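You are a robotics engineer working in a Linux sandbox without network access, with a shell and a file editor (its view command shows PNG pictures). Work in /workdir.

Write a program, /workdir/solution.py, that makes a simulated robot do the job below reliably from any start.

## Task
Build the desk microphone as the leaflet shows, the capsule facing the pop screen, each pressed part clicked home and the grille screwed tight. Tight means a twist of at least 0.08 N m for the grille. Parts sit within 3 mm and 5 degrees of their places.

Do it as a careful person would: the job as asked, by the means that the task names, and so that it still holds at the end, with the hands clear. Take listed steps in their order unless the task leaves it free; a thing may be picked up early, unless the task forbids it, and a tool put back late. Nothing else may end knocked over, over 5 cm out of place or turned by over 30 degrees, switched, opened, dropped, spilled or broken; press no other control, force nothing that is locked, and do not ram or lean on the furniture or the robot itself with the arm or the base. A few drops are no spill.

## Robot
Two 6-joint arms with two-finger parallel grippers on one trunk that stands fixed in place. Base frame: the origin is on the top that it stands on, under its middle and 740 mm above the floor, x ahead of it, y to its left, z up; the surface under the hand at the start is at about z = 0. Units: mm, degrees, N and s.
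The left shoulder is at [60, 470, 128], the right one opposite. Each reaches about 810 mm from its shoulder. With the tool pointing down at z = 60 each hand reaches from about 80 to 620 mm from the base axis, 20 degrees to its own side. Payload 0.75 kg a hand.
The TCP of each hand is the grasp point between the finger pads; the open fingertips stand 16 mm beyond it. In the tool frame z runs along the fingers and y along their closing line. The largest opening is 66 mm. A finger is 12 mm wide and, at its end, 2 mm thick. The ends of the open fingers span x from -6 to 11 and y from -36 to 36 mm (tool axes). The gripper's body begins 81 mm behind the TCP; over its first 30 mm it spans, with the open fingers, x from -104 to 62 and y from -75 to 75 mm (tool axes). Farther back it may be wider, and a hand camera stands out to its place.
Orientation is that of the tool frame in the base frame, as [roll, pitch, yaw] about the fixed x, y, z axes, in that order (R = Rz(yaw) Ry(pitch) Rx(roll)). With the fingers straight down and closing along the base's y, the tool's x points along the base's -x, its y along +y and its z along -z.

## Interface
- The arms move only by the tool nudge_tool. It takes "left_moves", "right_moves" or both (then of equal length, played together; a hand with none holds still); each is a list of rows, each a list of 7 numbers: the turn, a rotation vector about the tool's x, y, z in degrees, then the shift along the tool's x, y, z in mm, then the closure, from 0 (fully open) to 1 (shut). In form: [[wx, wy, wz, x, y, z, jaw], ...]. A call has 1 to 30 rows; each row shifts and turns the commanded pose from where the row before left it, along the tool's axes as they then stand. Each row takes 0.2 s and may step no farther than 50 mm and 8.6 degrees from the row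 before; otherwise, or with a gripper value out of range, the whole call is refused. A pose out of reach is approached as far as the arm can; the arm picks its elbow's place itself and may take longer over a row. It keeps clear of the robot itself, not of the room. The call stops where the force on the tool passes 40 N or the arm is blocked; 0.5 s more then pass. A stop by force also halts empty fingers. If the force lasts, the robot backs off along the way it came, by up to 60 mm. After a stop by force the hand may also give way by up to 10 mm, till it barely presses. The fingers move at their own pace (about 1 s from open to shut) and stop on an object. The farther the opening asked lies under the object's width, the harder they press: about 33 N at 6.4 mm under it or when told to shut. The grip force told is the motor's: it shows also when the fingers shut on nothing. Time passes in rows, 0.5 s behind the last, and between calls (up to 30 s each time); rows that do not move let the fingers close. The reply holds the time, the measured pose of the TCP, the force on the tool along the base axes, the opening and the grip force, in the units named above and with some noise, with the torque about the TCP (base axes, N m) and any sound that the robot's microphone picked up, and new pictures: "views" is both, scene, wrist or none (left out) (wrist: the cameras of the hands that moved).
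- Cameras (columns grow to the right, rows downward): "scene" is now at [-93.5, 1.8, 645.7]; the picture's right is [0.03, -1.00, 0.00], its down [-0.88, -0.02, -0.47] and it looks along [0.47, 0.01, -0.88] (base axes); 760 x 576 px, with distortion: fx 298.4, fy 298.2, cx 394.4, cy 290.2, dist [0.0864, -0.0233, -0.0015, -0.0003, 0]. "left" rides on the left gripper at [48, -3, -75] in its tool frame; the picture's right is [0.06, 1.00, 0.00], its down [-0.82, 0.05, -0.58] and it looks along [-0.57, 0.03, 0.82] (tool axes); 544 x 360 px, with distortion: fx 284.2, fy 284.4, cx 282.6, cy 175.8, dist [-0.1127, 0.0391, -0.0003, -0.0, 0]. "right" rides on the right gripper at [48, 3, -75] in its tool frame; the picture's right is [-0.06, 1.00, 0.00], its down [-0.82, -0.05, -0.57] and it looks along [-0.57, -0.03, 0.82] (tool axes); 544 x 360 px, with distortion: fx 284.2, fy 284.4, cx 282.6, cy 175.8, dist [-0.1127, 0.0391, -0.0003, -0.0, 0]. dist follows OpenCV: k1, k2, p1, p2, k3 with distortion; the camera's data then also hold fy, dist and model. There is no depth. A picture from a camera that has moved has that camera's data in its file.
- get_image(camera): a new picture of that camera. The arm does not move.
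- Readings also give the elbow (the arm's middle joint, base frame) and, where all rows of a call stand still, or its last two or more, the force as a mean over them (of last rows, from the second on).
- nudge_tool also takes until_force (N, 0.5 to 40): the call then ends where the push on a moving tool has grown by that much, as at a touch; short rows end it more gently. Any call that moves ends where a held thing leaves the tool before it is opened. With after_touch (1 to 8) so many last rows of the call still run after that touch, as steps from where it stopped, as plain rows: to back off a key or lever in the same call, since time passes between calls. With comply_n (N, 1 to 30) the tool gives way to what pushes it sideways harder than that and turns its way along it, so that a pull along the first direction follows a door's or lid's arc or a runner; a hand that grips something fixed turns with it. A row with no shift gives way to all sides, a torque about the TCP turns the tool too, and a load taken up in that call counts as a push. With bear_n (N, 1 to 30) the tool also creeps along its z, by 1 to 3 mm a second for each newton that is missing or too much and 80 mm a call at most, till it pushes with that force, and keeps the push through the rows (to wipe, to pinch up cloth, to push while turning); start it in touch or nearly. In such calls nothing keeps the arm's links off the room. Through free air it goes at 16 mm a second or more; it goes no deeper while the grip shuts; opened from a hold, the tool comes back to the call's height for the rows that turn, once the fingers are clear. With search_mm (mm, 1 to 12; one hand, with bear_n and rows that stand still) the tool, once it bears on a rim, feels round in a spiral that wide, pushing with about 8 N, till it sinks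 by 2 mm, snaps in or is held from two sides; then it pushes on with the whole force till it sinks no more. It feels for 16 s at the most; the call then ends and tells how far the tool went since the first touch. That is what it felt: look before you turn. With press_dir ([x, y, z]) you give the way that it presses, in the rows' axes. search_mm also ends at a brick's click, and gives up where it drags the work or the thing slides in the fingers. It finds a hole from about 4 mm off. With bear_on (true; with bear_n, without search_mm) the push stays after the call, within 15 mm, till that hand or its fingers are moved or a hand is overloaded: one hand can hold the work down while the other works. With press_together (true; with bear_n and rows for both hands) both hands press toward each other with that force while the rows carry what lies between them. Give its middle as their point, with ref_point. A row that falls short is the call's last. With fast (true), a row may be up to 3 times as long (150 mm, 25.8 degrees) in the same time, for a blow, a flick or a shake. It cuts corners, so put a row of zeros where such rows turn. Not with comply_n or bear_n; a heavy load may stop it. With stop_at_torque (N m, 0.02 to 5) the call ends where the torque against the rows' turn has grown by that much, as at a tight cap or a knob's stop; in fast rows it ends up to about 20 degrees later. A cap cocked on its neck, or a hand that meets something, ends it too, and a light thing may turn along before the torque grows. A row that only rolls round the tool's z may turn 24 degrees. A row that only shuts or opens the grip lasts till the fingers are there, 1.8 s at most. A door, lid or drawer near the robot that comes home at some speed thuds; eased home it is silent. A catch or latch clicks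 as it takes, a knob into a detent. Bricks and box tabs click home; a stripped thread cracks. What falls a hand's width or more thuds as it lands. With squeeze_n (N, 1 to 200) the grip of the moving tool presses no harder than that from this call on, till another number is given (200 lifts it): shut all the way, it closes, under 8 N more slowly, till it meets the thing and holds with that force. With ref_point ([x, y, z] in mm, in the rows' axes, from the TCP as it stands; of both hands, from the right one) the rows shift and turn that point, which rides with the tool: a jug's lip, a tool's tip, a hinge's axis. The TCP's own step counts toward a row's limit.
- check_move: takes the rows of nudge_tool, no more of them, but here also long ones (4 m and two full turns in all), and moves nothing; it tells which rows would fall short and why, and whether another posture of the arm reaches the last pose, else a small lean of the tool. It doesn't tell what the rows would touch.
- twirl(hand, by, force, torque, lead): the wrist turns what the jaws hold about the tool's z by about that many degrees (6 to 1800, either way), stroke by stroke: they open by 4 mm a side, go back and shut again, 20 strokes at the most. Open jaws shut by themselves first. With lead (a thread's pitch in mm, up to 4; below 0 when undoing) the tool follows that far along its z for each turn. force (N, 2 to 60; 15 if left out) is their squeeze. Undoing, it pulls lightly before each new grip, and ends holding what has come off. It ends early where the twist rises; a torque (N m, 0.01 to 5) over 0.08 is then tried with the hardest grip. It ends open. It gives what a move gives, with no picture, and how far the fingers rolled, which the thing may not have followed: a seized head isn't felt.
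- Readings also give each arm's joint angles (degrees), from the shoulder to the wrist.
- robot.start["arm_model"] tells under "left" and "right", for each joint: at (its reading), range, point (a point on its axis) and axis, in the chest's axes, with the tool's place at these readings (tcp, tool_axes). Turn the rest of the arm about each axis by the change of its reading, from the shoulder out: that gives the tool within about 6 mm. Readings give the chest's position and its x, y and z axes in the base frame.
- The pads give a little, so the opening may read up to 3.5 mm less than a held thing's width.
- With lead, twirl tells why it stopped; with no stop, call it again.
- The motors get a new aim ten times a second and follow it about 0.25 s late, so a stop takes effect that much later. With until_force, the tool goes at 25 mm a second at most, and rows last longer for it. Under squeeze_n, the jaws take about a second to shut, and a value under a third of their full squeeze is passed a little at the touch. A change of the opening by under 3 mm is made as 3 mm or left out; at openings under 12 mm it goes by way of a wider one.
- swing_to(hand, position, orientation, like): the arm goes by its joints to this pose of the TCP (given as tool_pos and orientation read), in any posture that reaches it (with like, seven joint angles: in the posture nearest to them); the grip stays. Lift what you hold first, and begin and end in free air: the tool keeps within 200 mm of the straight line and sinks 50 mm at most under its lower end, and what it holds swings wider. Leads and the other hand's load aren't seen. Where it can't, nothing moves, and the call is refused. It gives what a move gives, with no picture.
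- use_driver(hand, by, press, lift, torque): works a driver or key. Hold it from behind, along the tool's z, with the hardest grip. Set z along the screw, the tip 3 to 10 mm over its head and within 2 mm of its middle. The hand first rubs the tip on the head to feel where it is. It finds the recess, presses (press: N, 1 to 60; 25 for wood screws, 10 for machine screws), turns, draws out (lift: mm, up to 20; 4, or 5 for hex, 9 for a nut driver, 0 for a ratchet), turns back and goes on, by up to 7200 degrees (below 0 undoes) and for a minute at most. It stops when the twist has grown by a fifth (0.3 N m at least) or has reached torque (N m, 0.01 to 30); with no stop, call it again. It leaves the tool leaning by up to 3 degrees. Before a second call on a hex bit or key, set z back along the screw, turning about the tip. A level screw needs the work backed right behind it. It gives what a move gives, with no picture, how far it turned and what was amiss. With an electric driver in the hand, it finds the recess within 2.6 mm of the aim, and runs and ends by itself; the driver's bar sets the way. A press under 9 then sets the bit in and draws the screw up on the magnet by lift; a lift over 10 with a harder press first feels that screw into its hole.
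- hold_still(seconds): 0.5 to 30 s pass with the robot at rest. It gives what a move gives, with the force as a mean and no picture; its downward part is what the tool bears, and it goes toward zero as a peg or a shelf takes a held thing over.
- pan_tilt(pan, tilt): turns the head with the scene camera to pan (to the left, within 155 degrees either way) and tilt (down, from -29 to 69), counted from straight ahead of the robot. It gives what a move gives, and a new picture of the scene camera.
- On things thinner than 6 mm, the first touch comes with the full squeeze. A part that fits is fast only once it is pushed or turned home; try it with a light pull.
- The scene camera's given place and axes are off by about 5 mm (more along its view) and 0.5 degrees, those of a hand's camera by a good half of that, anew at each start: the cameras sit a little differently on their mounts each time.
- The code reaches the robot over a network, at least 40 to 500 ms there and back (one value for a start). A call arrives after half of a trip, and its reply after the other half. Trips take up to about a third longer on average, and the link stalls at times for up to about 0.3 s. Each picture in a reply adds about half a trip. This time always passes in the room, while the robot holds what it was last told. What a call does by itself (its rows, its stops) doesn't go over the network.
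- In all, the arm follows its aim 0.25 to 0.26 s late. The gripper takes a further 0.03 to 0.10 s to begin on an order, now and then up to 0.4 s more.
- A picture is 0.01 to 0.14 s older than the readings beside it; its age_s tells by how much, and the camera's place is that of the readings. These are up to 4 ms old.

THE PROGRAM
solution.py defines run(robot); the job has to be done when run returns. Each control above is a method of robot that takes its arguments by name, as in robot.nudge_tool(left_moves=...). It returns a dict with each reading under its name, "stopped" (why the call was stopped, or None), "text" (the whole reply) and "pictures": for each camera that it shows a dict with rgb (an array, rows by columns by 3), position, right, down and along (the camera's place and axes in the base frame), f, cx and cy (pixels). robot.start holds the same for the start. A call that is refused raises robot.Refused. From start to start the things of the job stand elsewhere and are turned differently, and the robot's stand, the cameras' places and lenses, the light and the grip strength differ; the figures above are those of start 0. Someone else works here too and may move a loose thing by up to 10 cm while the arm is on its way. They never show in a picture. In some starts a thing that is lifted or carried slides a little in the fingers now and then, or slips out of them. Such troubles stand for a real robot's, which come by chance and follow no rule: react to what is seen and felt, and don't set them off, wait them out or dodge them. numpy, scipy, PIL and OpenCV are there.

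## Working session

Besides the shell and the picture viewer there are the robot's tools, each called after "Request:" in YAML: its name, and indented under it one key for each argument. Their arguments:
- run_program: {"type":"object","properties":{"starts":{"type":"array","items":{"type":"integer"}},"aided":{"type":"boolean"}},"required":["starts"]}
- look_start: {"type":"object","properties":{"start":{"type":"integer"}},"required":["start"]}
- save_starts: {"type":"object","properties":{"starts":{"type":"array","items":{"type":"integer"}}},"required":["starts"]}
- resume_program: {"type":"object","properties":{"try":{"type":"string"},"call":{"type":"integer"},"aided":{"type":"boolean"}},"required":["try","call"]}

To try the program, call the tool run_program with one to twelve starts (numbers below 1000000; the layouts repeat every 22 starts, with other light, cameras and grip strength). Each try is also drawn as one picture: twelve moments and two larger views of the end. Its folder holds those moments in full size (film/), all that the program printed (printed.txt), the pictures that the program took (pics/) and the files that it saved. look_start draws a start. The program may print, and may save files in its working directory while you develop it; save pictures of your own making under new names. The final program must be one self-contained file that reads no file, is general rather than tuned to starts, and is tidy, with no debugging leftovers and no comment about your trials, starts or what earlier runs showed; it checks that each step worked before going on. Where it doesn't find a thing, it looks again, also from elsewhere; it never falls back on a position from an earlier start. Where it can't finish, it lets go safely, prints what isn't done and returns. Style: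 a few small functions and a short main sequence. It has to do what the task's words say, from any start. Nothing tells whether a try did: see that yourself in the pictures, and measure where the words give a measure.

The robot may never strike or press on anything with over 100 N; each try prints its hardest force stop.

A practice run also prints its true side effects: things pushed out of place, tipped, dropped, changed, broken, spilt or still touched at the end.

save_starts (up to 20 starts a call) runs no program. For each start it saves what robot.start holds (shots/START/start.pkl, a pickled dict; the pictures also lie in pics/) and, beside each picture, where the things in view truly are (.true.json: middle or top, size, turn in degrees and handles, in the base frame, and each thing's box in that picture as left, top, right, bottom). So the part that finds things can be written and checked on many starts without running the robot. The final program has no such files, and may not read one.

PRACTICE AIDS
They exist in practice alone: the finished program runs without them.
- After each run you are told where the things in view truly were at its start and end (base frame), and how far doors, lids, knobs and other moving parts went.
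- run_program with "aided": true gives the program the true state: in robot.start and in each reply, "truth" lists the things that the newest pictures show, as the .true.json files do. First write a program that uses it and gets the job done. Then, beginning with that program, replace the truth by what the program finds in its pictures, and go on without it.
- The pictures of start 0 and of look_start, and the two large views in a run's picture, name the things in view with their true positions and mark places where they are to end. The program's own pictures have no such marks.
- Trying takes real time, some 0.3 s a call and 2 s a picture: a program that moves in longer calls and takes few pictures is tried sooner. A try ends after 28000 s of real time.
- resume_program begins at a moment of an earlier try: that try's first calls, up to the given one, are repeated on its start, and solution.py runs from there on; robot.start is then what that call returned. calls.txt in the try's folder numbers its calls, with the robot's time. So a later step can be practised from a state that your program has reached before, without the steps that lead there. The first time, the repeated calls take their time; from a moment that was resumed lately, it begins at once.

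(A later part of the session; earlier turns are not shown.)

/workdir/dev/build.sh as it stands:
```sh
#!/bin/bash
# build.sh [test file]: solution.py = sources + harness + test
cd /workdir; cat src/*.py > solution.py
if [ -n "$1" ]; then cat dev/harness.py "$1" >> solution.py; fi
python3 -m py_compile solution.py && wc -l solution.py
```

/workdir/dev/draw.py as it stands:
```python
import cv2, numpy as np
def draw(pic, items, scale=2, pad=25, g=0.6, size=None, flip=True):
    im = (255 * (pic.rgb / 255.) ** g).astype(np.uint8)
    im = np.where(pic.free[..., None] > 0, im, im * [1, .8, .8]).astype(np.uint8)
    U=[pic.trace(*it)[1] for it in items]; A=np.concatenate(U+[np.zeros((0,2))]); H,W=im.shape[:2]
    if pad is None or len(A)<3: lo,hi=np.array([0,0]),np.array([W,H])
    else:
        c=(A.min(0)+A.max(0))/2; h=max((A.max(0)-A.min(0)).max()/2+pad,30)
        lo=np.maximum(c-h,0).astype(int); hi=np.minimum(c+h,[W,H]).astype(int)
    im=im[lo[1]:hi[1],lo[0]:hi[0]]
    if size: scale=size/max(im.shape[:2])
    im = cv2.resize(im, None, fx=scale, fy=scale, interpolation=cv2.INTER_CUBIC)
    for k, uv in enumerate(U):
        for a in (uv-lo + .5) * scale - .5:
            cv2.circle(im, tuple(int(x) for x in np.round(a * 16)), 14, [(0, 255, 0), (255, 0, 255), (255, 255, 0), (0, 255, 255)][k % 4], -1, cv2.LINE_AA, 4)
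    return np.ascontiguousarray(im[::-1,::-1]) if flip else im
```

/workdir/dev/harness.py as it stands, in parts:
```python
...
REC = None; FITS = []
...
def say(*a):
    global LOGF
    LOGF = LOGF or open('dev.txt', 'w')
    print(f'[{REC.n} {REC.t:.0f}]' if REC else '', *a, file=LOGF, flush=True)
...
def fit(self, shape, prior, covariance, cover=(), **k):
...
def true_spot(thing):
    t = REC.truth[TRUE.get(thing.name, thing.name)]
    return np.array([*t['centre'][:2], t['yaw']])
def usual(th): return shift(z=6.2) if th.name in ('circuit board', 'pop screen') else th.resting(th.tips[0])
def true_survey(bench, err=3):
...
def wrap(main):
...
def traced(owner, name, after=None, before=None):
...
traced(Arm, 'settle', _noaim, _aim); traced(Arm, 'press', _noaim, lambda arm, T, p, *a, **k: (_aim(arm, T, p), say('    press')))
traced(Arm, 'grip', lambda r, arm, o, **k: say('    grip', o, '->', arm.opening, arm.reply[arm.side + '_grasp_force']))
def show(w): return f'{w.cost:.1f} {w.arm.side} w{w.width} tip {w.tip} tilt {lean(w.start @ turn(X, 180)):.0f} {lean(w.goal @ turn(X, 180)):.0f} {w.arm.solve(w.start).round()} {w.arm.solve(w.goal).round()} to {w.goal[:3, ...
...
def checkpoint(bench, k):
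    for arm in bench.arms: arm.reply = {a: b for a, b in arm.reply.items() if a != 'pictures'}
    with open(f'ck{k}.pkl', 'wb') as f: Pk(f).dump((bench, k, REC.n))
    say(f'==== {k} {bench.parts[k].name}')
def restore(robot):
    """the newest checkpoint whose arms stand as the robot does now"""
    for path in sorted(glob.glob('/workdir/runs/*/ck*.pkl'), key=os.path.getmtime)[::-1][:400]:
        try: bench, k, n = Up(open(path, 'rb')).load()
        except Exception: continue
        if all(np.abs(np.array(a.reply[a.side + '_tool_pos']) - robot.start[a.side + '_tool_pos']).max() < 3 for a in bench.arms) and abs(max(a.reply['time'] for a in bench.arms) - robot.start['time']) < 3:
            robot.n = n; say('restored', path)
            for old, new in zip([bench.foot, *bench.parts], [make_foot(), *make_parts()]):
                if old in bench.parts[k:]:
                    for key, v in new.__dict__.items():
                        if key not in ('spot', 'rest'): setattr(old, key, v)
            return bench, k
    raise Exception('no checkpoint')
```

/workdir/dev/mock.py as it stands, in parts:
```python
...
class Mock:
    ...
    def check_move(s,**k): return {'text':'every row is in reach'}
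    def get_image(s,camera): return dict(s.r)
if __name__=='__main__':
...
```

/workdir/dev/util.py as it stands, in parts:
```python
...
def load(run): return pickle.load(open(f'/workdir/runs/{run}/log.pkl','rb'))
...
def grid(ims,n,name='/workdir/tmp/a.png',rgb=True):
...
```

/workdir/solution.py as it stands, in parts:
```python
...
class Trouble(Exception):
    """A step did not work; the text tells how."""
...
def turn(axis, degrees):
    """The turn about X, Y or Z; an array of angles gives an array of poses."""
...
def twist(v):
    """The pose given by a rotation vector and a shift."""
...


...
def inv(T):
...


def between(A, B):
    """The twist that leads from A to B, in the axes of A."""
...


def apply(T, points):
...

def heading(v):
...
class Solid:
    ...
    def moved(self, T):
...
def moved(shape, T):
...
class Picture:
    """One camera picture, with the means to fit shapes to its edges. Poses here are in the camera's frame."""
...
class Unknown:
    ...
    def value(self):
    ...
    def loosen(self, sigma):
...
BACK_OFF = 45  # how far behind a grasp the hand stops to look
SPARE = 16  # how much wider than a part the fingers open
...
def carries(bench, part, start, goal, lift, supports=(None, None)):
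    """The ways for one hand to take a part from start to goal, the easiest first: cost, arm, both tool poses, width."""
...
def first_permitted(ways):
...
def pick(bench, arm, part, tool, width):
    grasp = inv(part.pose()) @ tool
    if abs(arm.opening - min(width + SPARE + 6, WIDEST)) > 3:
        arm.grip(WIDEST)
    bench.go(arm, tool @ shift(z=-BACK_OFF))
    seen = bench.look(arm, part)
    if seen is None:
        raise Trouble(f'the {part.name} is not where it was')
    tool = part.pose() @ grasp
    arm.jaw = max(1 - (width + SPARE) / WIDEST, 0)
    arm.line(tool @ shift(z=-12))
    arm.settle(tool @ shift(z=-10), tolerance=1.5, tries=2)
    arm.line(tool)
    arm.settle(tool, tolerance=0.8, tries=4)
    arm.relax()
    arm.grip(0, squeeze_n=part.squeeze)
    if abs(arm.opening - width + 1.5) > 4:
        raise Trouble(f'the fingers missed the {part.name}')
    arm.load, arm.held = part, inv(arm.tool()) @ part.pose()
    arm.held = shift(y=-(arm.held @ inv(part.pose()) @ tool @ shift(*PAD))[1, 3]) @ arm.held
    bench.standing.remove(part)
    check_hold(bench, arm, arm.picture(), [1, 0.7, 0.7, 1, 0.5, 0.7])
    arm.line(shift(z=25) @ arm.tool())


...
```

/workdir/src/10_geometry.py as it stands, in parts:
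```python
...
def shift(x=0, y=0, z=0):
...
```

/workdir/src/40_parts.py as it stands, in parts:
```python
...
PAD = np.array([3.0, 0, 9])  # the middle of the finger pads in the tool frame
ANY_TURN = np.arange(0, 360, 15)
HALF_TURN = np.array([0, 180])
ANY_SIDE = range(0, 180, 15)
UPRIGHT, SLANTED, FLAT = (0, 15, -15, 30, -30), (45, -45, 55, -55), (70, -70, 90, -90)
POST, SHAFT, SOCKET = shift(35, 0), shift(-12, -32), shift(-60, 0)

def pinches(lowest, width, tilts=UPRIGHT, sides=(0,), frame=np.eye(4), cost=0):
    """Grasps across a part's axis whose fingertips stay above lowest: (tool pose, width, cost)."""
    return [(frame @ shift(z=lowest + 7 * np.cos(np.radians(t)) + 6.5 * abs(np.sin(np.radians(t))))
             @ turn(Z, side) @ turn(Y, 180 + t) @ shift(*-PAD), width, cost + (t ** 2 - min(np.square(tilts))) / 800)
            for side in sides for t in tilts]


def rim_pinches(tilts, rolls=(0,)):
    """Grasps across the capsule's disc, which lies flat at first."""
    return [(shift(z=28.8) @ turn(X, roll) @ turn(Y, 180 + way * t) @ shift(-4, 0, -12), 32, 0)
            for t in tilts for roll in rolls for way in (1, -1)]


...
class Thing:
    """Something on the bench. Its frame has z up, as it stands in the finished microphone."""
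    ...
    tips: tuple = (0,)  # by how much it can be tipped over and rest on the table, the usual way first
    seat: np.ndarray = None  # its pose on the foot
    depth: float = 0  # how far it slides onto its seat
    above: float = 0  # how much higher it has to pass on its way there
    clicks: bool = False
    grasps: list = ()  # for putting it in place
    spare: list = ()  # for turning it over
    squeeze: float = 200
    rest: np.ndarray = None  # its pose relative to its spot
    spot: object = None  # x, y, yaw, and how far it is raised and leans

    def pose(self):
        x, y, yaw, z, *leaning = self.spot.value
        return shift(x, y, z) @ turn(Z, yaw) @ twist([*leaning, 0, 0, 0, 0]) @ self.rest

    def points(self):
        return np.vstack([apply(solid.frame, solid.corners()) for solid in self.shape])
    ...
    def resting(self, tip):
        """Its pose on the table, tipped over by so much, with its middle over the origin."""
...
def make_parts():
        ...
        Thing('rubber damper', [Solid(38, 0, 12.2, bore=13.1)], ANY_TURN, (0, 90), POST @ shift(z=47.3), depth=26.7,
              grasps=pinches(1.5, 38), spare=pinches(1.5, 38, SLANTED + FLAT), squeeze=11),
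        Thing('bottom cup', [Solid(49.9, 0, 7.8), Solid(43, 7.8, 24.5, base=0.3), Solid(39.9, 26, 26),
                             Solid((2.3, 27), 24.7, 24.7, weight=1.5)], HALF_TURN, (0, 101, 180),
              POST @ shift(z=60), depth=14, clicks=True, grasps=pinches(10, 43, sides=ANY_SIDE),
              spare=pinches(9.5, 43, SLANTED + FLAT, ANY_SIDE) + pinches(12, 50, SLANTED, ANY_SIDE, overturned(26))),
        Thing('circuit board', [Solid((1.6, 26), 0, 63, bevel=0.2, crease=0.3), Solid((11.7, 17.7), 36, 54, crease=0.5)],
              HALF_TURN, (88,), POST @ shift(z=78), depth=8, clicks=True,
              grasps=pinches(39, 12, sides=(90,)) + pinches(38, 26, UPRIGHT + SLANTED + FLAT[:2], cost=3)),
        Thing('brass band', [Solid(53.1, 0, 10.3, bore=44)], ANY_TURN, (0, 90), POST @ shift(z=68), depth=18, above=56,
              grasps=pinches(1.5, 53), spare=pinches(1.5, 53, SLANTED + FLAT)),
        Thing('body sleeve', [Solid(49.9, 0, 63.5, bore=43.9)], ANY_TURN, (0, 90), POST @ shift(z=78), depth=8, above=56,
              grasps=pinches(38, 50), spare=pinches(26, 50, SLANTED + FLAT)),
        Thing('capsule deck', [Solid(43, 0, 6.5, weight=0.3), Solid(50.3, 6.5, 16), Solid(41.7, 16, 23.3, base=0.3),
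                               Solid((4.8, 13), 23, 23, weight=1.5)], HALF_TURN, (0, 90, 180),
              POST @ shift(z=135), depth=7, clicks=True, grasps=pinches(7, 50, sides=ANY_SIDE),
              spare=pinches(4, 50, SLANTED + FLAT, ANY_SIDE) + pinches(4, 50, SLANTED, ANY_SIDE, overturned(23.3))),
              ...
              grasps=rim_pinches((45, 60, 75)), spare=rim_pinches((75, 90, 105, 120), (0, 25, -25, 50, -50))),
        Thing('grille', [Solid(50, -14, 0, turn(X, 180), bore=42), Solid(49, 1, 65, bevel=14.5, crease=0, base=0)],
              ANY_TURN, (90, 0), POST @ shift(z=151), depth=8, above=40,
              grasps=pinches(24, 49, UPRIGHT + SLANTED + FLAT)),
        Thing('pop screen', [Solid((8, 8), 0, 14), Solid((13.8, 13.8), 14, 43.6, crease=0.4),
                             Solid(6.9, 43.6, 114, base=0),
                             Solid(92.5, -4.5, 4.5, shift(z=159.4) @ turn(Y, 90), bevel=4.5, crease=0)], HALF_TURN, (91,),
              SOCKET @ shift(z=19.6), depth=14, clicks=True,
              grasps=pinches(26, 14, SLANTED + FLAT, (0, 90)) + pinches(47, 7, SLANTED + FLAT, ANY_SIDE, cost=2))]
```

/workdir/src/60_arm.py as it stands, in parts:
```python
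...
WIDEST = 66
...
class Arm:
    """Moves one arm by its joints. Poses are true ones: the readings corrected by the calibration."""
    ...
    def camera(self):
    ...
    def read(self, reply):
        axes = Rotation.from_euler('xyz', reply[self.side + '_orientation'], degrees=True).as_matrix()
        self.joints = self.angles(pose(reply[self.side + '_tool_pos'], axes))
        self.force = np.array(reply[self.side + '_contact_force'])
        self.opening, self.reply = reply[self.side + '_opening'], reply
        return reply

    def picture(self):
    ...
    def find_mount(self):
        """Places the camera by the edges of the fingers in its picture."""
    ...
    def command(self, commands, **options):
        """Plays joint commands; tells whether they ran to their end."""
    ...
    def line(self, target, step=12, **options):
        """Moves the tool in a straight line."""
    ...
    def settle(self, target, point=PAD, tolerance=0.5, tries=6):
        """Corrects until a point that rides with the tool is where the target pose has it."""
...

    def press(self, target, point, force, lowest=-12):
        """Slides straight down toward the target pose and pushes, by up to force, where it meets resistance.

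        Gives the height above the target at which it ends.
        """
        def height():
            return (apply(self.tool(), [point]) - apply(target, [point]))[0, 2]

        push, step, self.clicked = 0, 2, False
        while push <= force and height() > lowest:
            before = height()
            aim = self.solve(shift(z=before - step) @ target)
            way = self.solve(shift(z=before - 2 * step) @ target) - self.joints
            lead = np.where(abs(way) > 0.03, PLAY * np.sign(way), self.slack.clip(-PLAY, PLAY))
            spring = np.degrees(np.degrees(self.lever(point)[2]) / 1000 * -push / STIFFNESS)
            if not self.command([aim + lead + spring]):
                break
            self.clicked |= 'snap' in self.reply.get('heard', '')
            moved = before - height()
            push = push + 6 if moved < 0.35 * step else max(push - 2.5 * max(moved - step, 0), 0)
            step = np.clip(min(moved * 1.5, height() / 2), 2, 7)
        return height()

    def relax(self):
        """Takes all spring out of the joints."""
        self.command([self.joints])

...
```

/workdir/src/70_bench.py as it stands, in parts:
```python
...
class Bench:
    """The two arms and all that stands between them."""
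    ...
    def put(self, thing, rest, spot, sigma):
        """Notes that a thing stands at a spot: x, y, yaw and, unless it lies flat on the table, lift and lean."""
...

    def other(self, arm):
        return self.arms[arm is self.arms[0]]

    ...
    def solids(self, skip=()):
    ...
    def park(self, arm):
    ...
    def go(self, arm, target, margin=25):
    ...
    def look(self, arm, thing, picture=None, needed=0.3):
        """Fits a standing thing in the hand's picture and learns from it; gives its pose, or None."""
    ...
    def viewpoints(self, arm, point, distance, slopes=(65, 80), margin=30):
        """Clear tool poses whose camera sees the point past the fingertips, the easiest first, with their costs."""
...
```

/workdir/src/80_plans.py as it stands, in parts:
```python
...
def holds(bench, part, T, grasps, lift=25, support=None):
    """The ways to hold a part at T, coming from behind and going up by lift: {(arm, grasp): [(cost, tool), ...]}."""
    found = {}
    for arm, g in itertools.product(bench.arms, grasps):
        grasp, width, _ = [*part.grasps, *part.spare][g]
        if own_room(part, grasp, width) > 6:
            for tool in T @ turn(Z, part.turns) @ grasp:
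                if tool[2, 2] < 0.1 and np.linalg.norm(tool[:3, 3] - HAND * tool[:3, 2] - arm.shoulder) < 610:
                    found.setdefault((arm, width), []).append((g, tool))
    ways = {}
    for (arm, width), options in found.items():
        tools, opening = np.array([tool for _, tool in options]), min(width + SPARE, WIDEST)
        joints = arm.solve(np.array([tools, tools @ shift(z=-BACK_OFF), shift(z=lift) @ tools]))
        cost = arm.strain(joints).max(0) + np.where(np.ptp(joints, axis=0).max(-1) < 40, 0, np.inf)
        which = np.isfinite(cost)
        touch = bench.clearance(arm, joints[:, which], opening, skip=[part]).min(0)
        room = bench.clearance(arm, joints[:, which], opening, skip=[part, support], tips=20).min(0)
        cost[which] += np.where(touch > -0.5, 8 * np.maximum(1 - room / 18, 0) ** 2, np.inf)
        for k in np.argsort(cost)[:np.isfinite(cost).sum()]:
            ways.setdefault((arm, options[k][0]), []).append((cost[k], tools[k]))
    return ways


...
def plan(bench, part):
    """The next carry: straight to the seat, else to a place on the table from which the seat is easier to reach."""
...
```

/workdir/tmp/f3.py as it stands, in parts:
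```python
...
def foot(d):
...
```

```bash
cd /workdir; python3 - <<'E'
def sub(f,a,b):
    s=open(f).read(); assert a in s,(f,a); open(f,'w').write(s.replace(a,b))
sub('src/40_parts.py',"ANY_TURN =","TIP = np.array([4.5, 0, 12.3])  # where they take hold of something that lies flat\nANY_TURN =")
sub('src/40_parts.py',"frame=np.eye(4), cost=0):","frame=np.eye(4), cost=0, at=PAD):")
sub('src/40_parts.py',"@ shift(*-PAD), width, cost + (t ** 2 - min(np.square(tilts))) / 800)","@ shift(*-at), width, cost + (abs(t) - abs(tilts[0])) / 25)")
sub('src/40_parts.py',"@ shift(-4, 0, -12), 32","@ shift(*-TIP), 32")
sub('src/40_parts.py',"(45, -45, 55, -55), (70, -70, 90, -90)","(45, -45, 55, -55), (65, -65, 75, -75, 90, -90)")
sub('src/40_parts.py',"pinches(38, 26, UPRIGHT + SLANTED + FLAT[:2], cost=3))","pinches(38, 26, UPRIGHT + SLANTED + FLAT, cost=3, at=TIP))")
sub('src/40_parts.py',"""pinches(26, 14, SLANTED + FLAT, (0, 90)) + pinches(47, 7, SLANTED + FLAT, ANY_SIDE, cost=2))]""",
"""pinches(26, 14, SLANTED + FLAT, (0, 90)) + pinches(26, 14, SLANTED + FLAT, cost=3, at=TIP)
              + [grasp for z in (47, 67, 87) for grasp in pinches(z, 7, SLANTED + FLAT, ANY_SIDE, cost=z / 20)])]""")
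sub('src/80_plans.py',"8 * np.maximum(1 - room / 18, 0) ** 2","16 * np.maximum(1 - room / 22, 0) ** 3")
E
python3 tmp/p4.py 'pop screen'
```

```text
0 1.4 r w14 tip None tilt 45 45 q[ 55.  29.  96. -20.  96. -23.] st 0.2 touch 15 room 33 camup ; q[ 50.  24. 102.  56.  55.  72.] st 0.8 touch 17 room 26 camup
1 1.4 r w14 tip None tilt 45 45 q[ 44.  22. 110. -15.  92. -16.] st 0.1 touch 15 room 33 camup ; q[ 90.  19. 111. -66.  35. -82.] st 1.0 touch 17 room 31 camup
2 6.2 r w7 tip None tilt 45 45 q[  5.   8. 126.  24.  86.  24.] st 0.1 touch 36 room 54 camup ; q[ 89.  50.  50. -38. 105. -59.] st 3.3 touch 36 room 46 camup
3 5.9 r w7 tip None tilt 55 55 q[   9.    6.  130.   32.   91. -153.] st 1.0 touch 54 room 78 camdn ; q[  56.   36.   78.   53.   87. -117.] st 0.9 touch 24 room 86 camdn
4 8.1 r w7 tip None tilt 65 65 q[ 27.  18. 121.  10. 105.   7.] st 1.0 touch 15 room 15 camup ; q[80. 29. 99. 99. 36. 60.] st 2.1 touch 10 room 24 camup
5 6.3 r w7 tip None tilt 65 65 q[   6.   24.  114.   32.  100. -157.] st 1.5 touch 34 room 48 camdn ; q[  60.   38.   85.   69.   76. -120.] st 1.3 touch 8 room 61 camdn
6 0.7 l w14 tip None tilt 45 45 q[100.  13. 124.  13.  87.  12.] st 0.0 touch 15 room 26 camup ; q[47. 27. 98. 38. 84. 46.] st 0.4 touch 17 room 46 camup
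7 4.1 r w7 tip None tilt 45 45 q[ 48.  22. 104.  -8.  99.  -9.] st 0.3 touch 36 room 54 camup ; q[ 94.   3. 129. -69.  34. -77.] st 1.1 touch 36 room 62 camup
8 5.9 r w7 tip None tilt 45 45 q[  57.    1.  124.   35.   85. -138.] st 0.7 touch 74 room 114 camdn ; q[ 83.  25.  87.  39.  34. -56.] st 0.4 touch 14 room 34 camdn
9 6.0 r w7 tip None tilt 65 65 q[  1.  11. 134.  28.  96.  18.] st 0.2 touch 15 room 15 camup ; q[58. 40. 77. 66. 81. 64.] st 1.0 touch 28 room 29 camup
10 5.7 l w7 tip None tilt 45 45 q[82. 44. 55.  1. 35. -2.] st 0.0 touch 47 room 47 camdn ; q[ 45. -17. 141.  59.  38. -90.] st 0.9 touch 65 room 128 camdn
11 6.5 r w7 tip None tilt 65 65 q[   4.   28.  107.   31.  104. -157.] st 1.8 touch 34 room 48 camdn ; q[  55.   39.   83.   63.   85. -123.] st 1.2 touch 8 room 57 camdn
12 5.6 r w7 tip None tilt 55 55 q[ 53.  29.  98.   1. 108.   1.] st 1.7 touch 25 room 25 camup ; q[55. 47. 62. 57. 79. 75.] st 0.8 touch 23 room 23 camup
13 6.2 r w7 tip None tilt 45 45 q[ 82. -12. 139. -52.  63. 118.] st 0.9 touch 74 room 103 camdn ; q[ 92.  11. 108. -48.  29.  67.] st 0.7 touch 27 room 27 camdn
14 6.1 r w7 tip None tilt 45 45 q[ 76.   2. 124. -36.  84. 137.] st 0.7 touch 74 room 114 camdn ; q[ 93.  13. 106. -51.  34.  75.] st 0.7 touch 19 room 19 camdn
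15 5.9 r w7 tip None tilt 65 65 q[  10.   24.  115.   35.   98. -156.] st 1.3 touch 34 room 48 camdn ; q[  54.   45.   71.   67.   80. -114.] st 1.2 touch 8 room 61 camdn
16 5.7 r w7 tip None tilt 65 65 q[   6.   19.  125.   46.   89. -152.] st 1.1 touch 34 room 48 camdn ; q[  57.   46.   69.   64.   86. -116.] st 1.2 touch 8 room 61 camdn
17 3.6 r w14 tip None tilt 45 45 q[ 16.  12. 126.  53.  62.  49.] st 0.6 touch 15 room 33 camup ; q[ 60.   7. 129.  84.  20.  75.] st 2.7 touch 17 room 46 camup
18 5.8 r w7 tip None tilt 55 55 q[  18.   10.  124.   38.   89. -147.] st 0.8 touch 54 room 87 camdn ; q[  61.   46.   59.   51.   96. -113.] st 0.9 touch 24 room 101 camdn
19 3.7 r w7 tip None tilt 45 45 q[ 73.   3. 133. -15.  87. -14.] st 0.0 touch 33 room 33 camup ; q[ 89.  44.  62. -36. 101. -54.] st 0.9 touch 22 room 22 camup
20 2.3 r w14 tip None tilt 45 45 q[  7.   4. 137.  53.  61.  45.] st 0.6 touch 15 room 33 camup ; q[ 47.   6. 131.  78.  29.  70.] st 1.4 touch 17 room 26 camup
21 3.9 r w7 tip None tilt 45 45 q[ 74.   9. 125.  -8.  91.  -8.] st 0.0 touch 36 room 36 camup ; q[ 64.  -1. 135.  69.  37.  73.] st 1.1 touch 36 room 47 camup
```

```bash
cd /workdir; cat > src/85_steps.py <<'E'
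# ---------------------------------------------------------------- handling parts

def calibrate(bench, arm):
    """Looks at the foot from three sides."""
    used = []
    for distance in (300, 240, 240):
        views = bench.viewpoints(arm, bench.foot.pose()[:3, 3] + 20 * Z, distance, (55, 70, 85), 45)
        used.append(min(views, key=lambda v: v[0] + sum(
            4 * max(0, 1 - np.linalg.norm(between(T, v[1])[:3]) / 80) for T in used))[1])
        bench.go(arm, used[-1], 45)
        bench.look(arm, bench.foot)


def inspect(bench, thing):
    """Takes a close look at a thing with the hand that gets there most easily."""
    middle = apply(thing.pose(), thing.points()).mean(0)
    views = [(cost + np.linalg.norm(middle - arm.shoulder) / 60, arm, T) for arm in bench.arms
             for cost, T in bench.viewpoints(arm, middle, 170 + np.ptp(thing.points()) / 2, (50, 65, 80), 25)[:3]]
    _, arm, T = min(views, key=lambda view: view[0])
    bench.go(arm, T)
    return bench.look(arm, thing)


def check_hold(bench, arm, picture, sigma=(0.3, 0.7, 0.3, 0.5, 0.2, 0.5)):
    """Fits the held part in the hand's picture, both as it was and as if it had slid in the fingers."""
    prior, cover = inv(arm.mount) @ arm.held, moved(bench.solids(), inv(arm.camera()))
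    A = np.column_stack([between(arm.held, shift(*PAD) @ twist(v) @ shift(*-PAD) @ arm.held) for v in np.eye(6)])
    stayed, slid = (picture.fit(arm.load.shape, prior, A * np.square(s) @ A.T, cover) for s in (sigma, (1, 5, 2, 3, 0.4, 3)))
    quality, seen, _ = slid if slid[0] > 1.1 * stayed[0] + 0.03 else stayed
    if quality > 0.2:
        arm.held = arm.mount @ seen


def pick(bench, part, way):
    arm, grasp = way.arm, inv(part.pose()) @ way.start
    bench.go(arm, way.start @ shift(z=-BACK_OFF))
    if bench.look(arm, part) is None:
        raise Trouble(f'the {part.name} is not where it was')
    tool = part.pose() @ grasp
    arm.jaw = max(1 - (way.width + SPARE) / WIDEST, 0)
    arm.line(tool @ shift(z=-12))
    arm.settle(tool @ shift(z=-10), tolerance=1.5, tries=2)
    arm.line(tool)
    arm.settle(tool, tolerance=0.8, tries=4)
    arm.relax()
    arm.grip(0, squeeze_n=part.squeeze)
    if not max(way.width - 5, 2) < arm.opening < way.width + 2.5:
        raise Trouble(f'the fingers missed the {part.name}')
    arm.load, arm.held = part, inv(arm.tool()) @ part.pose()
    arm.held = shift(y=-(arm.held @ grasp @ shift(*PAD))[1, 3]) @ arm.held
    bench.standing.remove(part)
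    check_hold(bench, arm, arm.picture(), (1, 0.7, 0.7, 1, 0.5, 0.7))
    arm.line(shift(z=25) @ arm.tool())


def let_go(bench, arm):
    """Opens the hand, backs off and notes where the part was left."""
    arm.relax()
    if arm.load:
        bench.leave(arm.load, arm.tool() @ arm.held)
    arm.load = None
    arm.grip(arm.opening + SPARE)
    arm.line(arm.tool() @ shift(z=-BACK_OFF))
    arm.grip(WIDEST)


def set_down(bench, part, way):
    """Lays the held part on the table."""
    arm, T = way.arm, way.goal @ inv(way.start) @ part.pose()
    bench.go(arm, shift(z=25) @ T @ inv(arm.held))
    check_hold(bench, arm, arm.picture())
    arm.line(shift(z=4) @ T @ inv(arm.held))
    arm.press(T @ inv(arm.held), arm.held[:3, 3], 0)
    let_go(bench, arm)


def fit_on(bench, part, way):
    """Brings the held part over its seat, lowers it and presses it home."""
    arm = way.arm
    seat = min(part.seat @ turn(Z, part.turns),
               key=lambda T: np.linalg.norm(between(bench.foot.pose() @ T @ inv(arm.held), way.goal)[:3]))

    def target(height=0):
        return shift(z=height) @ bench.foot.pose() @ seat @ inv(arm.held)

    def take_aim():
        picture = arm.picture()
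        check_hold(bench, arm, picture)
        bench.look(arm, bench.foot, picture)
        return (arm.tool() @ arm.held - bench.foot.pose() @ seat)[2, 3]

    hover = part.depth + part.above + HOVER
    bench.go(arm, target(hover))
    take_aim()
    arm.settle(target(hover - 6), arm.held[:3, 3], 1.5, 3)
    height = part.depth
    for _ in range(4):
        arm.line(target(height + 5), 8)
        take_aim()
        arm.settle(target(height + 2.5), arm.held[:3, 3], 0.4, 8)
        height = arm.press(target(), arm.held[:3, 3], 10)
        if height > 4 and not arm.clicked and part.name != 'grille':
            arm.feel_in(15)
        arm.relax()
        height = take_aim()
        if height < 4 or arm.clicked or part.name == 'grille':
            break
    if part.clicks and not arm.clicked:
        arm.press(target(), arm.held[:3, 3], 32, lowest=-5)
    part.home = arm.clicked
    let_go(bench, arm)
    bench.foot.spot.loosen([0.5, 0.5, 0.3, 0, 0, 0])
    bench.look(arm, bench.foot)


def screw_down(bench, part):
    grip = Thing(part.name, part.shape, part.turns, grasps=[(shift(z=47) @ turn(Y, 180), 50, 0)])
    bench.standing.remove(part)
    tops = holds(bench, grip, bench.foot.pose() @ part.seat @ shift(z=5), [0], 0, bench.foot)
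    bench.standing.append(part)
    way = first_permitted(carries(grip, tops, tops))
    arm = way.arm
    bench.go(arm, way.start @ shift(z=-BACK_OFF))
    bench.look(arm, bench.foot)
    tool = way.start @ twist(arm.flange.value)
    arm.line(tool)
    arm.settle(tool, tolerance=0.6)
    arm.relax()
    for _ in range(3):
        arm.read(bench.robot.twirl(hand=arm.side, by=720, force=25, torque=0.15, lead=1.0))
        say(arm.reply['text'], arm.reply['stopped'], REC.truth['grille'], REC.truth['microphone foot'])
    arm.slack = np.zeros(6)
    let_go(bench, arm)


E
python3 - <<'E'
def sub(f,a,b):
    s=open(f).read(); assert a in s,(f,a); open(f,'w').write(s.replace(a,b))
sub('src/70_bench.py','''    def other(self, arm):''','''    def leave(self, thing, T):
        """Notes that a thing was let go at T."""
        middle = apply(T, thing.points()).mean(0)
        self.put(thing, shift(*-middle) @ T, [*middle[:2], 0, middle[2]], [1.5, 1.5, 1.5, 1.5, 2, 2])

    def other(self, arm):''')
sub('src/60_arm.py',"while push <= force and height() > lowest:","while push <= force and height() > lowest and not self.clicked:")
sub('src/60_arm.py',"lowest=-12","lowest=-6")
sub('src/60_arm.py',"""            if not self.command([aim + lead + spring]):
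                break
            self.clicked |= 'snap' in self.reply.get('heard', '')
""","""            if not self.command([aim + lead + spring]):
                break
""")
sub('src/60_arm.py',"""        self.opening, self.reply = reply[self.side + '_opening'], reply
""","""        self.opening, self.reply = reply[self.side + '_opening'], reply
        self.clicked |= 'snap' in reply.get('heard', '')
""")
sub('src/60_arm.py',"push, step, self.clicked = 0, 2, False","push, step = 0, 2")
sub('src/85_steps.py',"    hover = part.depth + part.above + HOVER\n","    hover, arm.clicked = part.depth + part.above + HOVER, False\n")
sub('src/60_arm.py','''    def relax(self):''','''    def feel_in(self, force):
        """Feels round for the opening under the held part and pushes it in."""
        down = (-self.tool()[2, :3]).tolist()
        self.command([self.joints + self.slack] * 2, bear_n=force, search_mm=3, press_dir=down)
        self.slack = np.zeros(6)

    def relax(self):''')
sub('src/40_parts.py',"    rest: np.ndarray = None ","    home: bool = False  # whether it was heard to click\n    rest: np.ndarray = None ")
sub('dev/harness.py',"traced(Arm, 'grip'","traced(Arm, 'feel_in', None, lambda *a: say('    FEEL'))\ntraced(Arm, 'grip'")
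sub('dev/harness.py',"say(f'==== {k} {bench.parts[k].name}')","say(f'==== {k} {bench.parts[min(k,10)].name}')")
sub('dev/harness.py',"if key not in ('spot', 'rest')","if key not in ('spot', 'rest', 'home')")
E
cat > dev/t3.py <<'E'
def refind(b, robot):
    for a in b.arms: b.park(a)
    robot.get_image(camera='scene')
    for th in b.standing:
        if th.name in robot.truth and np.linalg.norm(true_spot(th)[:2]-th.spot.value[:2])>12: b.put(th, usual(th), true_spot(th), [6,6,3 if len(th.turns)<3 or th.name=='grille' else .01])
def add(b, part, robot):
    for attempt in range(5):
        try:
            if inspect(b, part) is None: raise Trouble('not where')
            way = plan(b, part); pick(b, part, way)
            if way.tip is not None: set_down(b, part, way); continue
            fit_on(b, part, way)
            say('seen', b.look(way.arm, part) is not None, between(b.foot.pose() @ part.seat, part.pose()), 'clicked', part.home)
            if part.name == 'grille': screw_down(b, part)
            b.standing.remove(part); b.foot.shape += moved(part.shape, part.seat)
            say('TRUTH', robot.truth[part.name])
            return
        except Trouble as t:
            say('TROUBLE', t)
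            if 'not where' not in str(t):
                for a in b.arms: a.load = None; b.park(a)
                robot.get_image(camera='scene'); say('LANDED', robot.truth[part.name])
                raise
            refind(b, robot)
def main(robot):
    if robot.start['time'] > 0: b, k0 = restore(robot)
    else:
        b = Bench(robot); true_survey(b); k0 = 0
        for arm in b.arms: arm.find_mount()
        for arm in b.arms: calibrate(b, arm)
    for k in range(k0, 11):
        checkpoint(b, k); add(b, b.parts[k], robot)
    for a in b.arms: b.park(a)
run = wrap(main)
E
dev/build.sh dev/t3.py; cat > tmp/mockfix.py <<'E'

Picture.refine=lambda s,shape,T,prior,cov,*a,**k:(0.7,prior,cov*.5)
Picture.slide=lambda s,shape,T,*a:(1,T)
_g=Arm.grip
def grip(s,o,**k):
    _g(s,o if o>0 else WID[0],**k)
Arm.grip=grip; WID=[0]
traced(G,'pick',None,lambda b,p,w:WID.__setitem__(0,w.width))
E
sed -i 's/    def get_image/    def twirl(s,**k): return dict(s.r)\n    def get_image/' dev/mock.py
cat tmp/mockfix.py >> solution.py; python3 dev/mock.py 9; grep -E 'plan|TROUB|====' tmp/mock/dev.txt | cut -c1-150; dev/build.sh dev/t3.py
```

```text
1261 solution.py
Still running in the background as job /tmp/bash_jobs.1000/890cd79b6073 (pid 3396).
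```

```bash
cd /workdir; kill -- -$(cat /tmp/bash_jobs.1000/890cd79b6073/pid); grep -E 'plan|TROUB|====' tmp/mock/dev.txt | cut -c1-150; tail -5 tmp/mock/dev.txt | cut -c1-200; wc -l tmp/mock/dev.txt
```

```text
[22 39] ==== 0 gain knob
[27 43]   plan 0.2 right w23 tip None tilt 0 0 [102.  13. 117.   0.  51. -35.] [83. 32. 80.  0. 68. -9.] to [121.  16.  39.]
[76 99] ==== 1 stem tube
[83 109]   plan 0.4 left w22 tip None tilt 0 0 [ 61.  -8. 142.  -0.  46.   6.] [81. 38. 69. -0. 73.  7.] to [142. -43.  44.]
[132 160] ==== 2 rubber damper
[137 164]   plan 0.3 left w38 tip None tilt 0 0 [ 98.   3. 131.  -0.  46.  -7.] [81. 37. 67. -0. 77.  7.] to [142. -43.  65.]
[180 208] ==== 3 bottom cup
[185 211]   plan 0.3 left w43 tip None tilt 0 0 [ 69.  12. 115.  -0.  52.   5.] [81. 36. 64. -0. 80. -7.] to [141. -44.  86.]
[448558 403752]       press off [ -0.99   5.95 154.85] rot [ 0.1  0.7 -0. ] F [-0.4 -0.3 -0.1] op 43.0
[448559 403753]       press off [ -0.26   1.9  164.14] rot [-0.2 -1.8  0.4] F [-0.4 -0.3 -0.1] op 43.0
[448560 403754]       press off [ -0.99   5.95 154.85] rot [ 0.1  0.7 -0. ] F [-0.4 -0.3 -0.1] op 43.0
[448561 403755]       press off [ -0.26   1.9  164.14] rot [-0.2 -1.8  0.4] F [-0.4 -0.3 -0.1] op 43.0
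[448562 403756]       press off [ -0.99   5.95 154.85] rot [ 0.1  0.7 -0. ] F [-0.4 -0.3 -0.1] op 43.0
448528 tmp/mock/dev.txt
```

```bash
cd /workdir; python3 - <<'E'
def sub(f,a,b):
    s=open(f).read(); assert a in s,(f,a); open(f,'w').write(s.replace(a,b))
sub('src/60_arm.py',"""        while push <= force and height() > lowest and not self.clicked:
            before = height()
""","""        for _ in range(45):
            before = height()
            if push > force or before < lowest or self.clicked:
                break
""")
E
echo 'PLAY=PLAY*0' >> tmp/mockfix.py; dev/build.sh dev/t3.py; cat tmp/mockfix.py >> solution.py; timeout 200 python3 dev/mock.py 9; grep -E 'plan|TROUB|====' tmp/mock/dev.txt | cut -c1-150; dev/build.sh dev/t3.py
```

```text
1263 solution.py
Traceback (most recent call last):
  File "/workdir/solution.py", line 1177, in run
    try: main(REC)
         ~~~~^^^^^
  File "/workdir/solution.py", line 1261, in main
    checkpoint(b, k); add(b, b.parts[k], robot)
                      ~~~^^^^^^^^^^^^^^^^^^^^^^
  File "/workdir/solution.py", line 1239, in add
    way = plan(b, part); pick(b, part, way)
  File "/workdir/solution.py", line 1187, in g
    r = f(*a, **k)
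  File "/workdir/solution.py", line 981, in plan
    raise Trouble(f'no hand can take the {part.name} where it lies')
Trouble: no hand can take the capsule where it lies

calls 372 time 411.3999999999989 cpu 15
[22 39] ==== 0 gain knob
[27 43]   plan 0.2 right w23 tip None tilt 0 0 [102.  13. 117.  -0.  51. -35.] [83. 32. 80. -0. 68. -9.] to [121.  16.  39.]
[59 80] ==== 1 stem tube
[66 90]   plan 0.4 left w22 tip None tilt 0 0 [ 61.  -8. 142.   0.  46.   6.] [81. 38. 69.  0. 73.  7.] to [142. -43.  44.]
[105 130] ==== 2 rubber damper
[110 134]   plan 0.3 left w38 tip None tilt 0 0 [ 98.   3. 131.   0.  46.  -7.] [81. 37. 67.  0. 77.  7.] to [142. -43.  65.]
[145 169] ==== 3 bottom cup
[150 172]   plan 0.3 left w43 tip None tilt 0 0 [ 69.  12. 115.   0.  52.   5.] [81. 36. 64.  0. 80. -7.] to [141. -44.  86.]
[183 205] ==== 4 circuit board
[190 214]   plan 0.6 right w12 tip None tilt 0 0 [ 53.  -9. 134.  -0.  55.  67.] [79. 17. 86. -0. 77. 93.] to [144. -41. 133.]
[222 247] ==== 5 brass band
[229 256]   plan 0.2 left w53 tip None tilt 0 0 [ 59.  21. 104.   0.  55.   5.] [81. 36. 64.  0. 80.  7.] to [142. -43.  86.]
[263 292] ==== 6 body sleeve
[268 296]   plan 0.1 right w50 tip None tilt 0 0 [61. 37. 69. -0. 75.  0.] [79. 17. 85. -0. 77.  3.] to [142. -38. 132.]
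[302 338] ==== 7 capsule deck
[307 341]   plan 0.5 right w50 tip None tilt 0 0 [ 82. -16. 151.   0.  45. -47.] [79. 16. 82. -0. 82. 33.] to [143. -38. 158.]
[339 375] ==== 8 capsule
[344 379]   plan 6.6 right w32 tip 90 tilt 0 0 [ 40.  16. 111.  -0.  53.  48.] [62. 31. 86. -0. 63. -3.] to [282. -49.  18.]
[369 407] TROUBLE no hand can take the capsule where it lies
    way = plan(b, part); pick(b, part, way)
  File "/workdir/solution.py", line 981, in plan
1263 solution.py
```

```bash
cd /workdir; python3 - <<'E'
import sys; sys.path.insert(0,'dev')
from util import *
ims=[cv2.resize(pickle.load(open(f'shots/{n}/start.pkl','rb'))['pictures']['scene']['rgb'][40:500,60:720],None,fx=.6,fy=.6,interpolation=cv2.INTER_AREA) for n in range(3,23)]
grid(ims,4)
E
```

```text
(no output)
```

View /workdir/tmp/a.png

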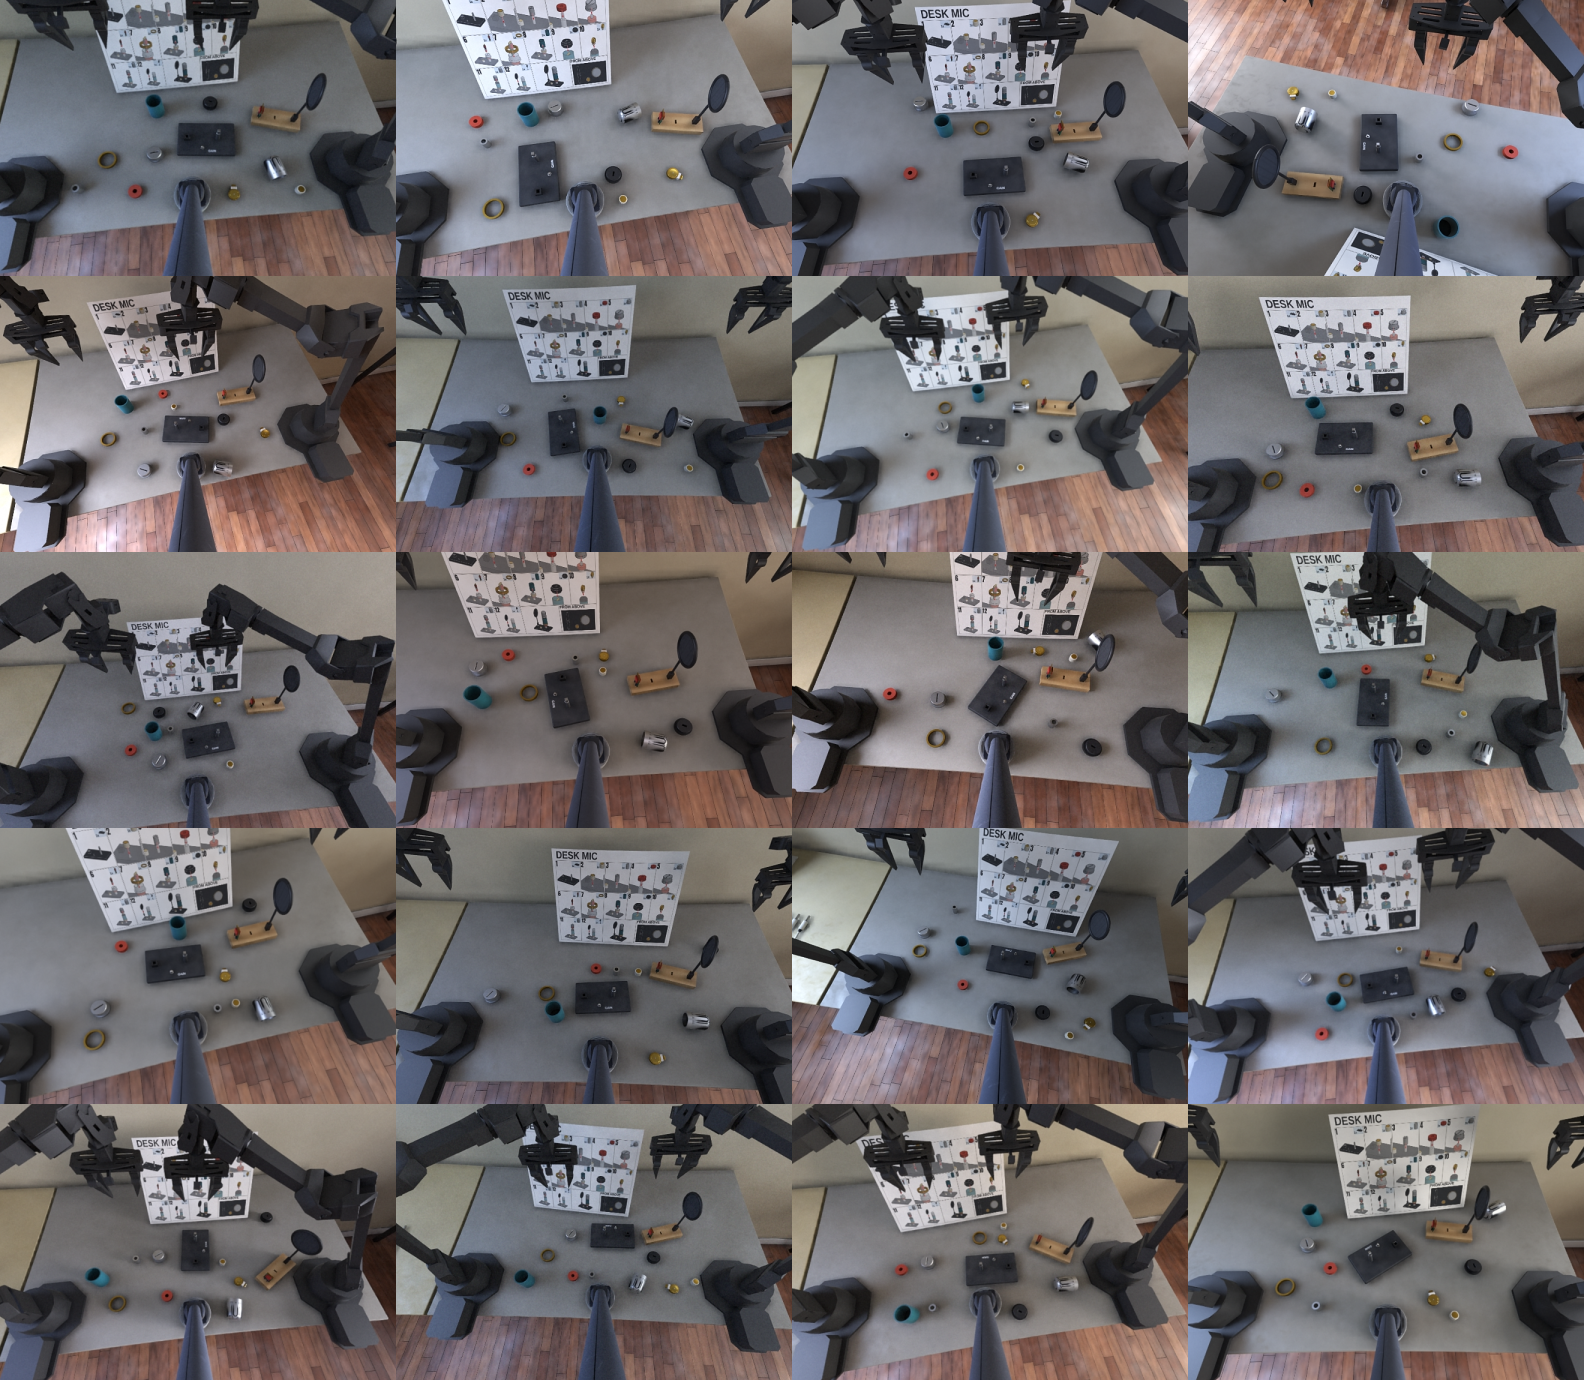

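```bash
cd /workdir; python3 - <<'E'
def sub(f,a,b):
    s=open(f).read(); assert a in s,(f,a); open(f,'w').write(s.replace(a,b))
sub('src/85_steps.py',"""    arm.press(T @ inv(arm.held), arm.held[:3, 3], 0)
    let_go(bench, arm)
""","""    arm.press(T @ inv(arm.held), arm.held[:3, 3], 0)
    let_go(bench, arm)
    rest = part.resting(way.tip)
    yaw = heading(T[:3, 2]) if 30 < way.tip < 150 else heading(T[:3, 1]) - 90
    bench.put(part, rest, [*(T @ inv(rest))[:2, 3], yaw], [2, 2, 3])
""")
E
sed -i 's/(T @ inv(rest))\[:2, 3\], yaw\]/(T[:2, 3] - (turn(Z, yaw) @ rest)[:2, 3]), yaw]/' src/85_steps.py
dev/build.sh dev/t3.py; cat tmp/mockfix.py >> solution.py; timeout 200 python3 dev/mock.py 9; grep -E 'plan|TROUB|====' tmp/mock/dev.txt | cut -c1-150 | tail -8; dev/build.sh dev/t3.py
```

```text
1266 solution.py
calls 499 time 564.0999999999974 cpu 19
[307 341]   plan 0.5 right w50 tip None tilt 0 0 [ 82. -16. 151.   0.  45. -47.] [79. 16. 82. -0. 82. 33.] to [143. -38. 158.]
[339 375] ==== 8 capsule
[344 379]   plan 6.6 right w32 tip 90 tilt 0 0 [ 40.  16. 111.  -0.  53.  48.] [62. 31. 86. -0. 63. -3.] to [282. -49.  18.]
[371 408]   plan 2.3 left w32 tip None tilt 30 60 [ 62.  34.  87.  24.  35. -44.] [ 69.   5. 112.  77.  30.  86.] to [144. -28. 182.]
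[406 453] ==== 9 grille
[413 463]   plan 3.6 right w49 tip None tilt 38 55 [ 61.  32.  91.   1.  95. -24.] [  58.   23.   82.   51.   96. -113.] to [146. -42. 192.]
[458 514] ==== 10 pop screen
[463 518]   plan 6.0 right w7 tip None tilt 65 65 [  0.  10. 134.  28.  96.  18.] [58. 41. 76. 66. 82. 64.] to [171.  47.  97.]
1266 solution.py
```

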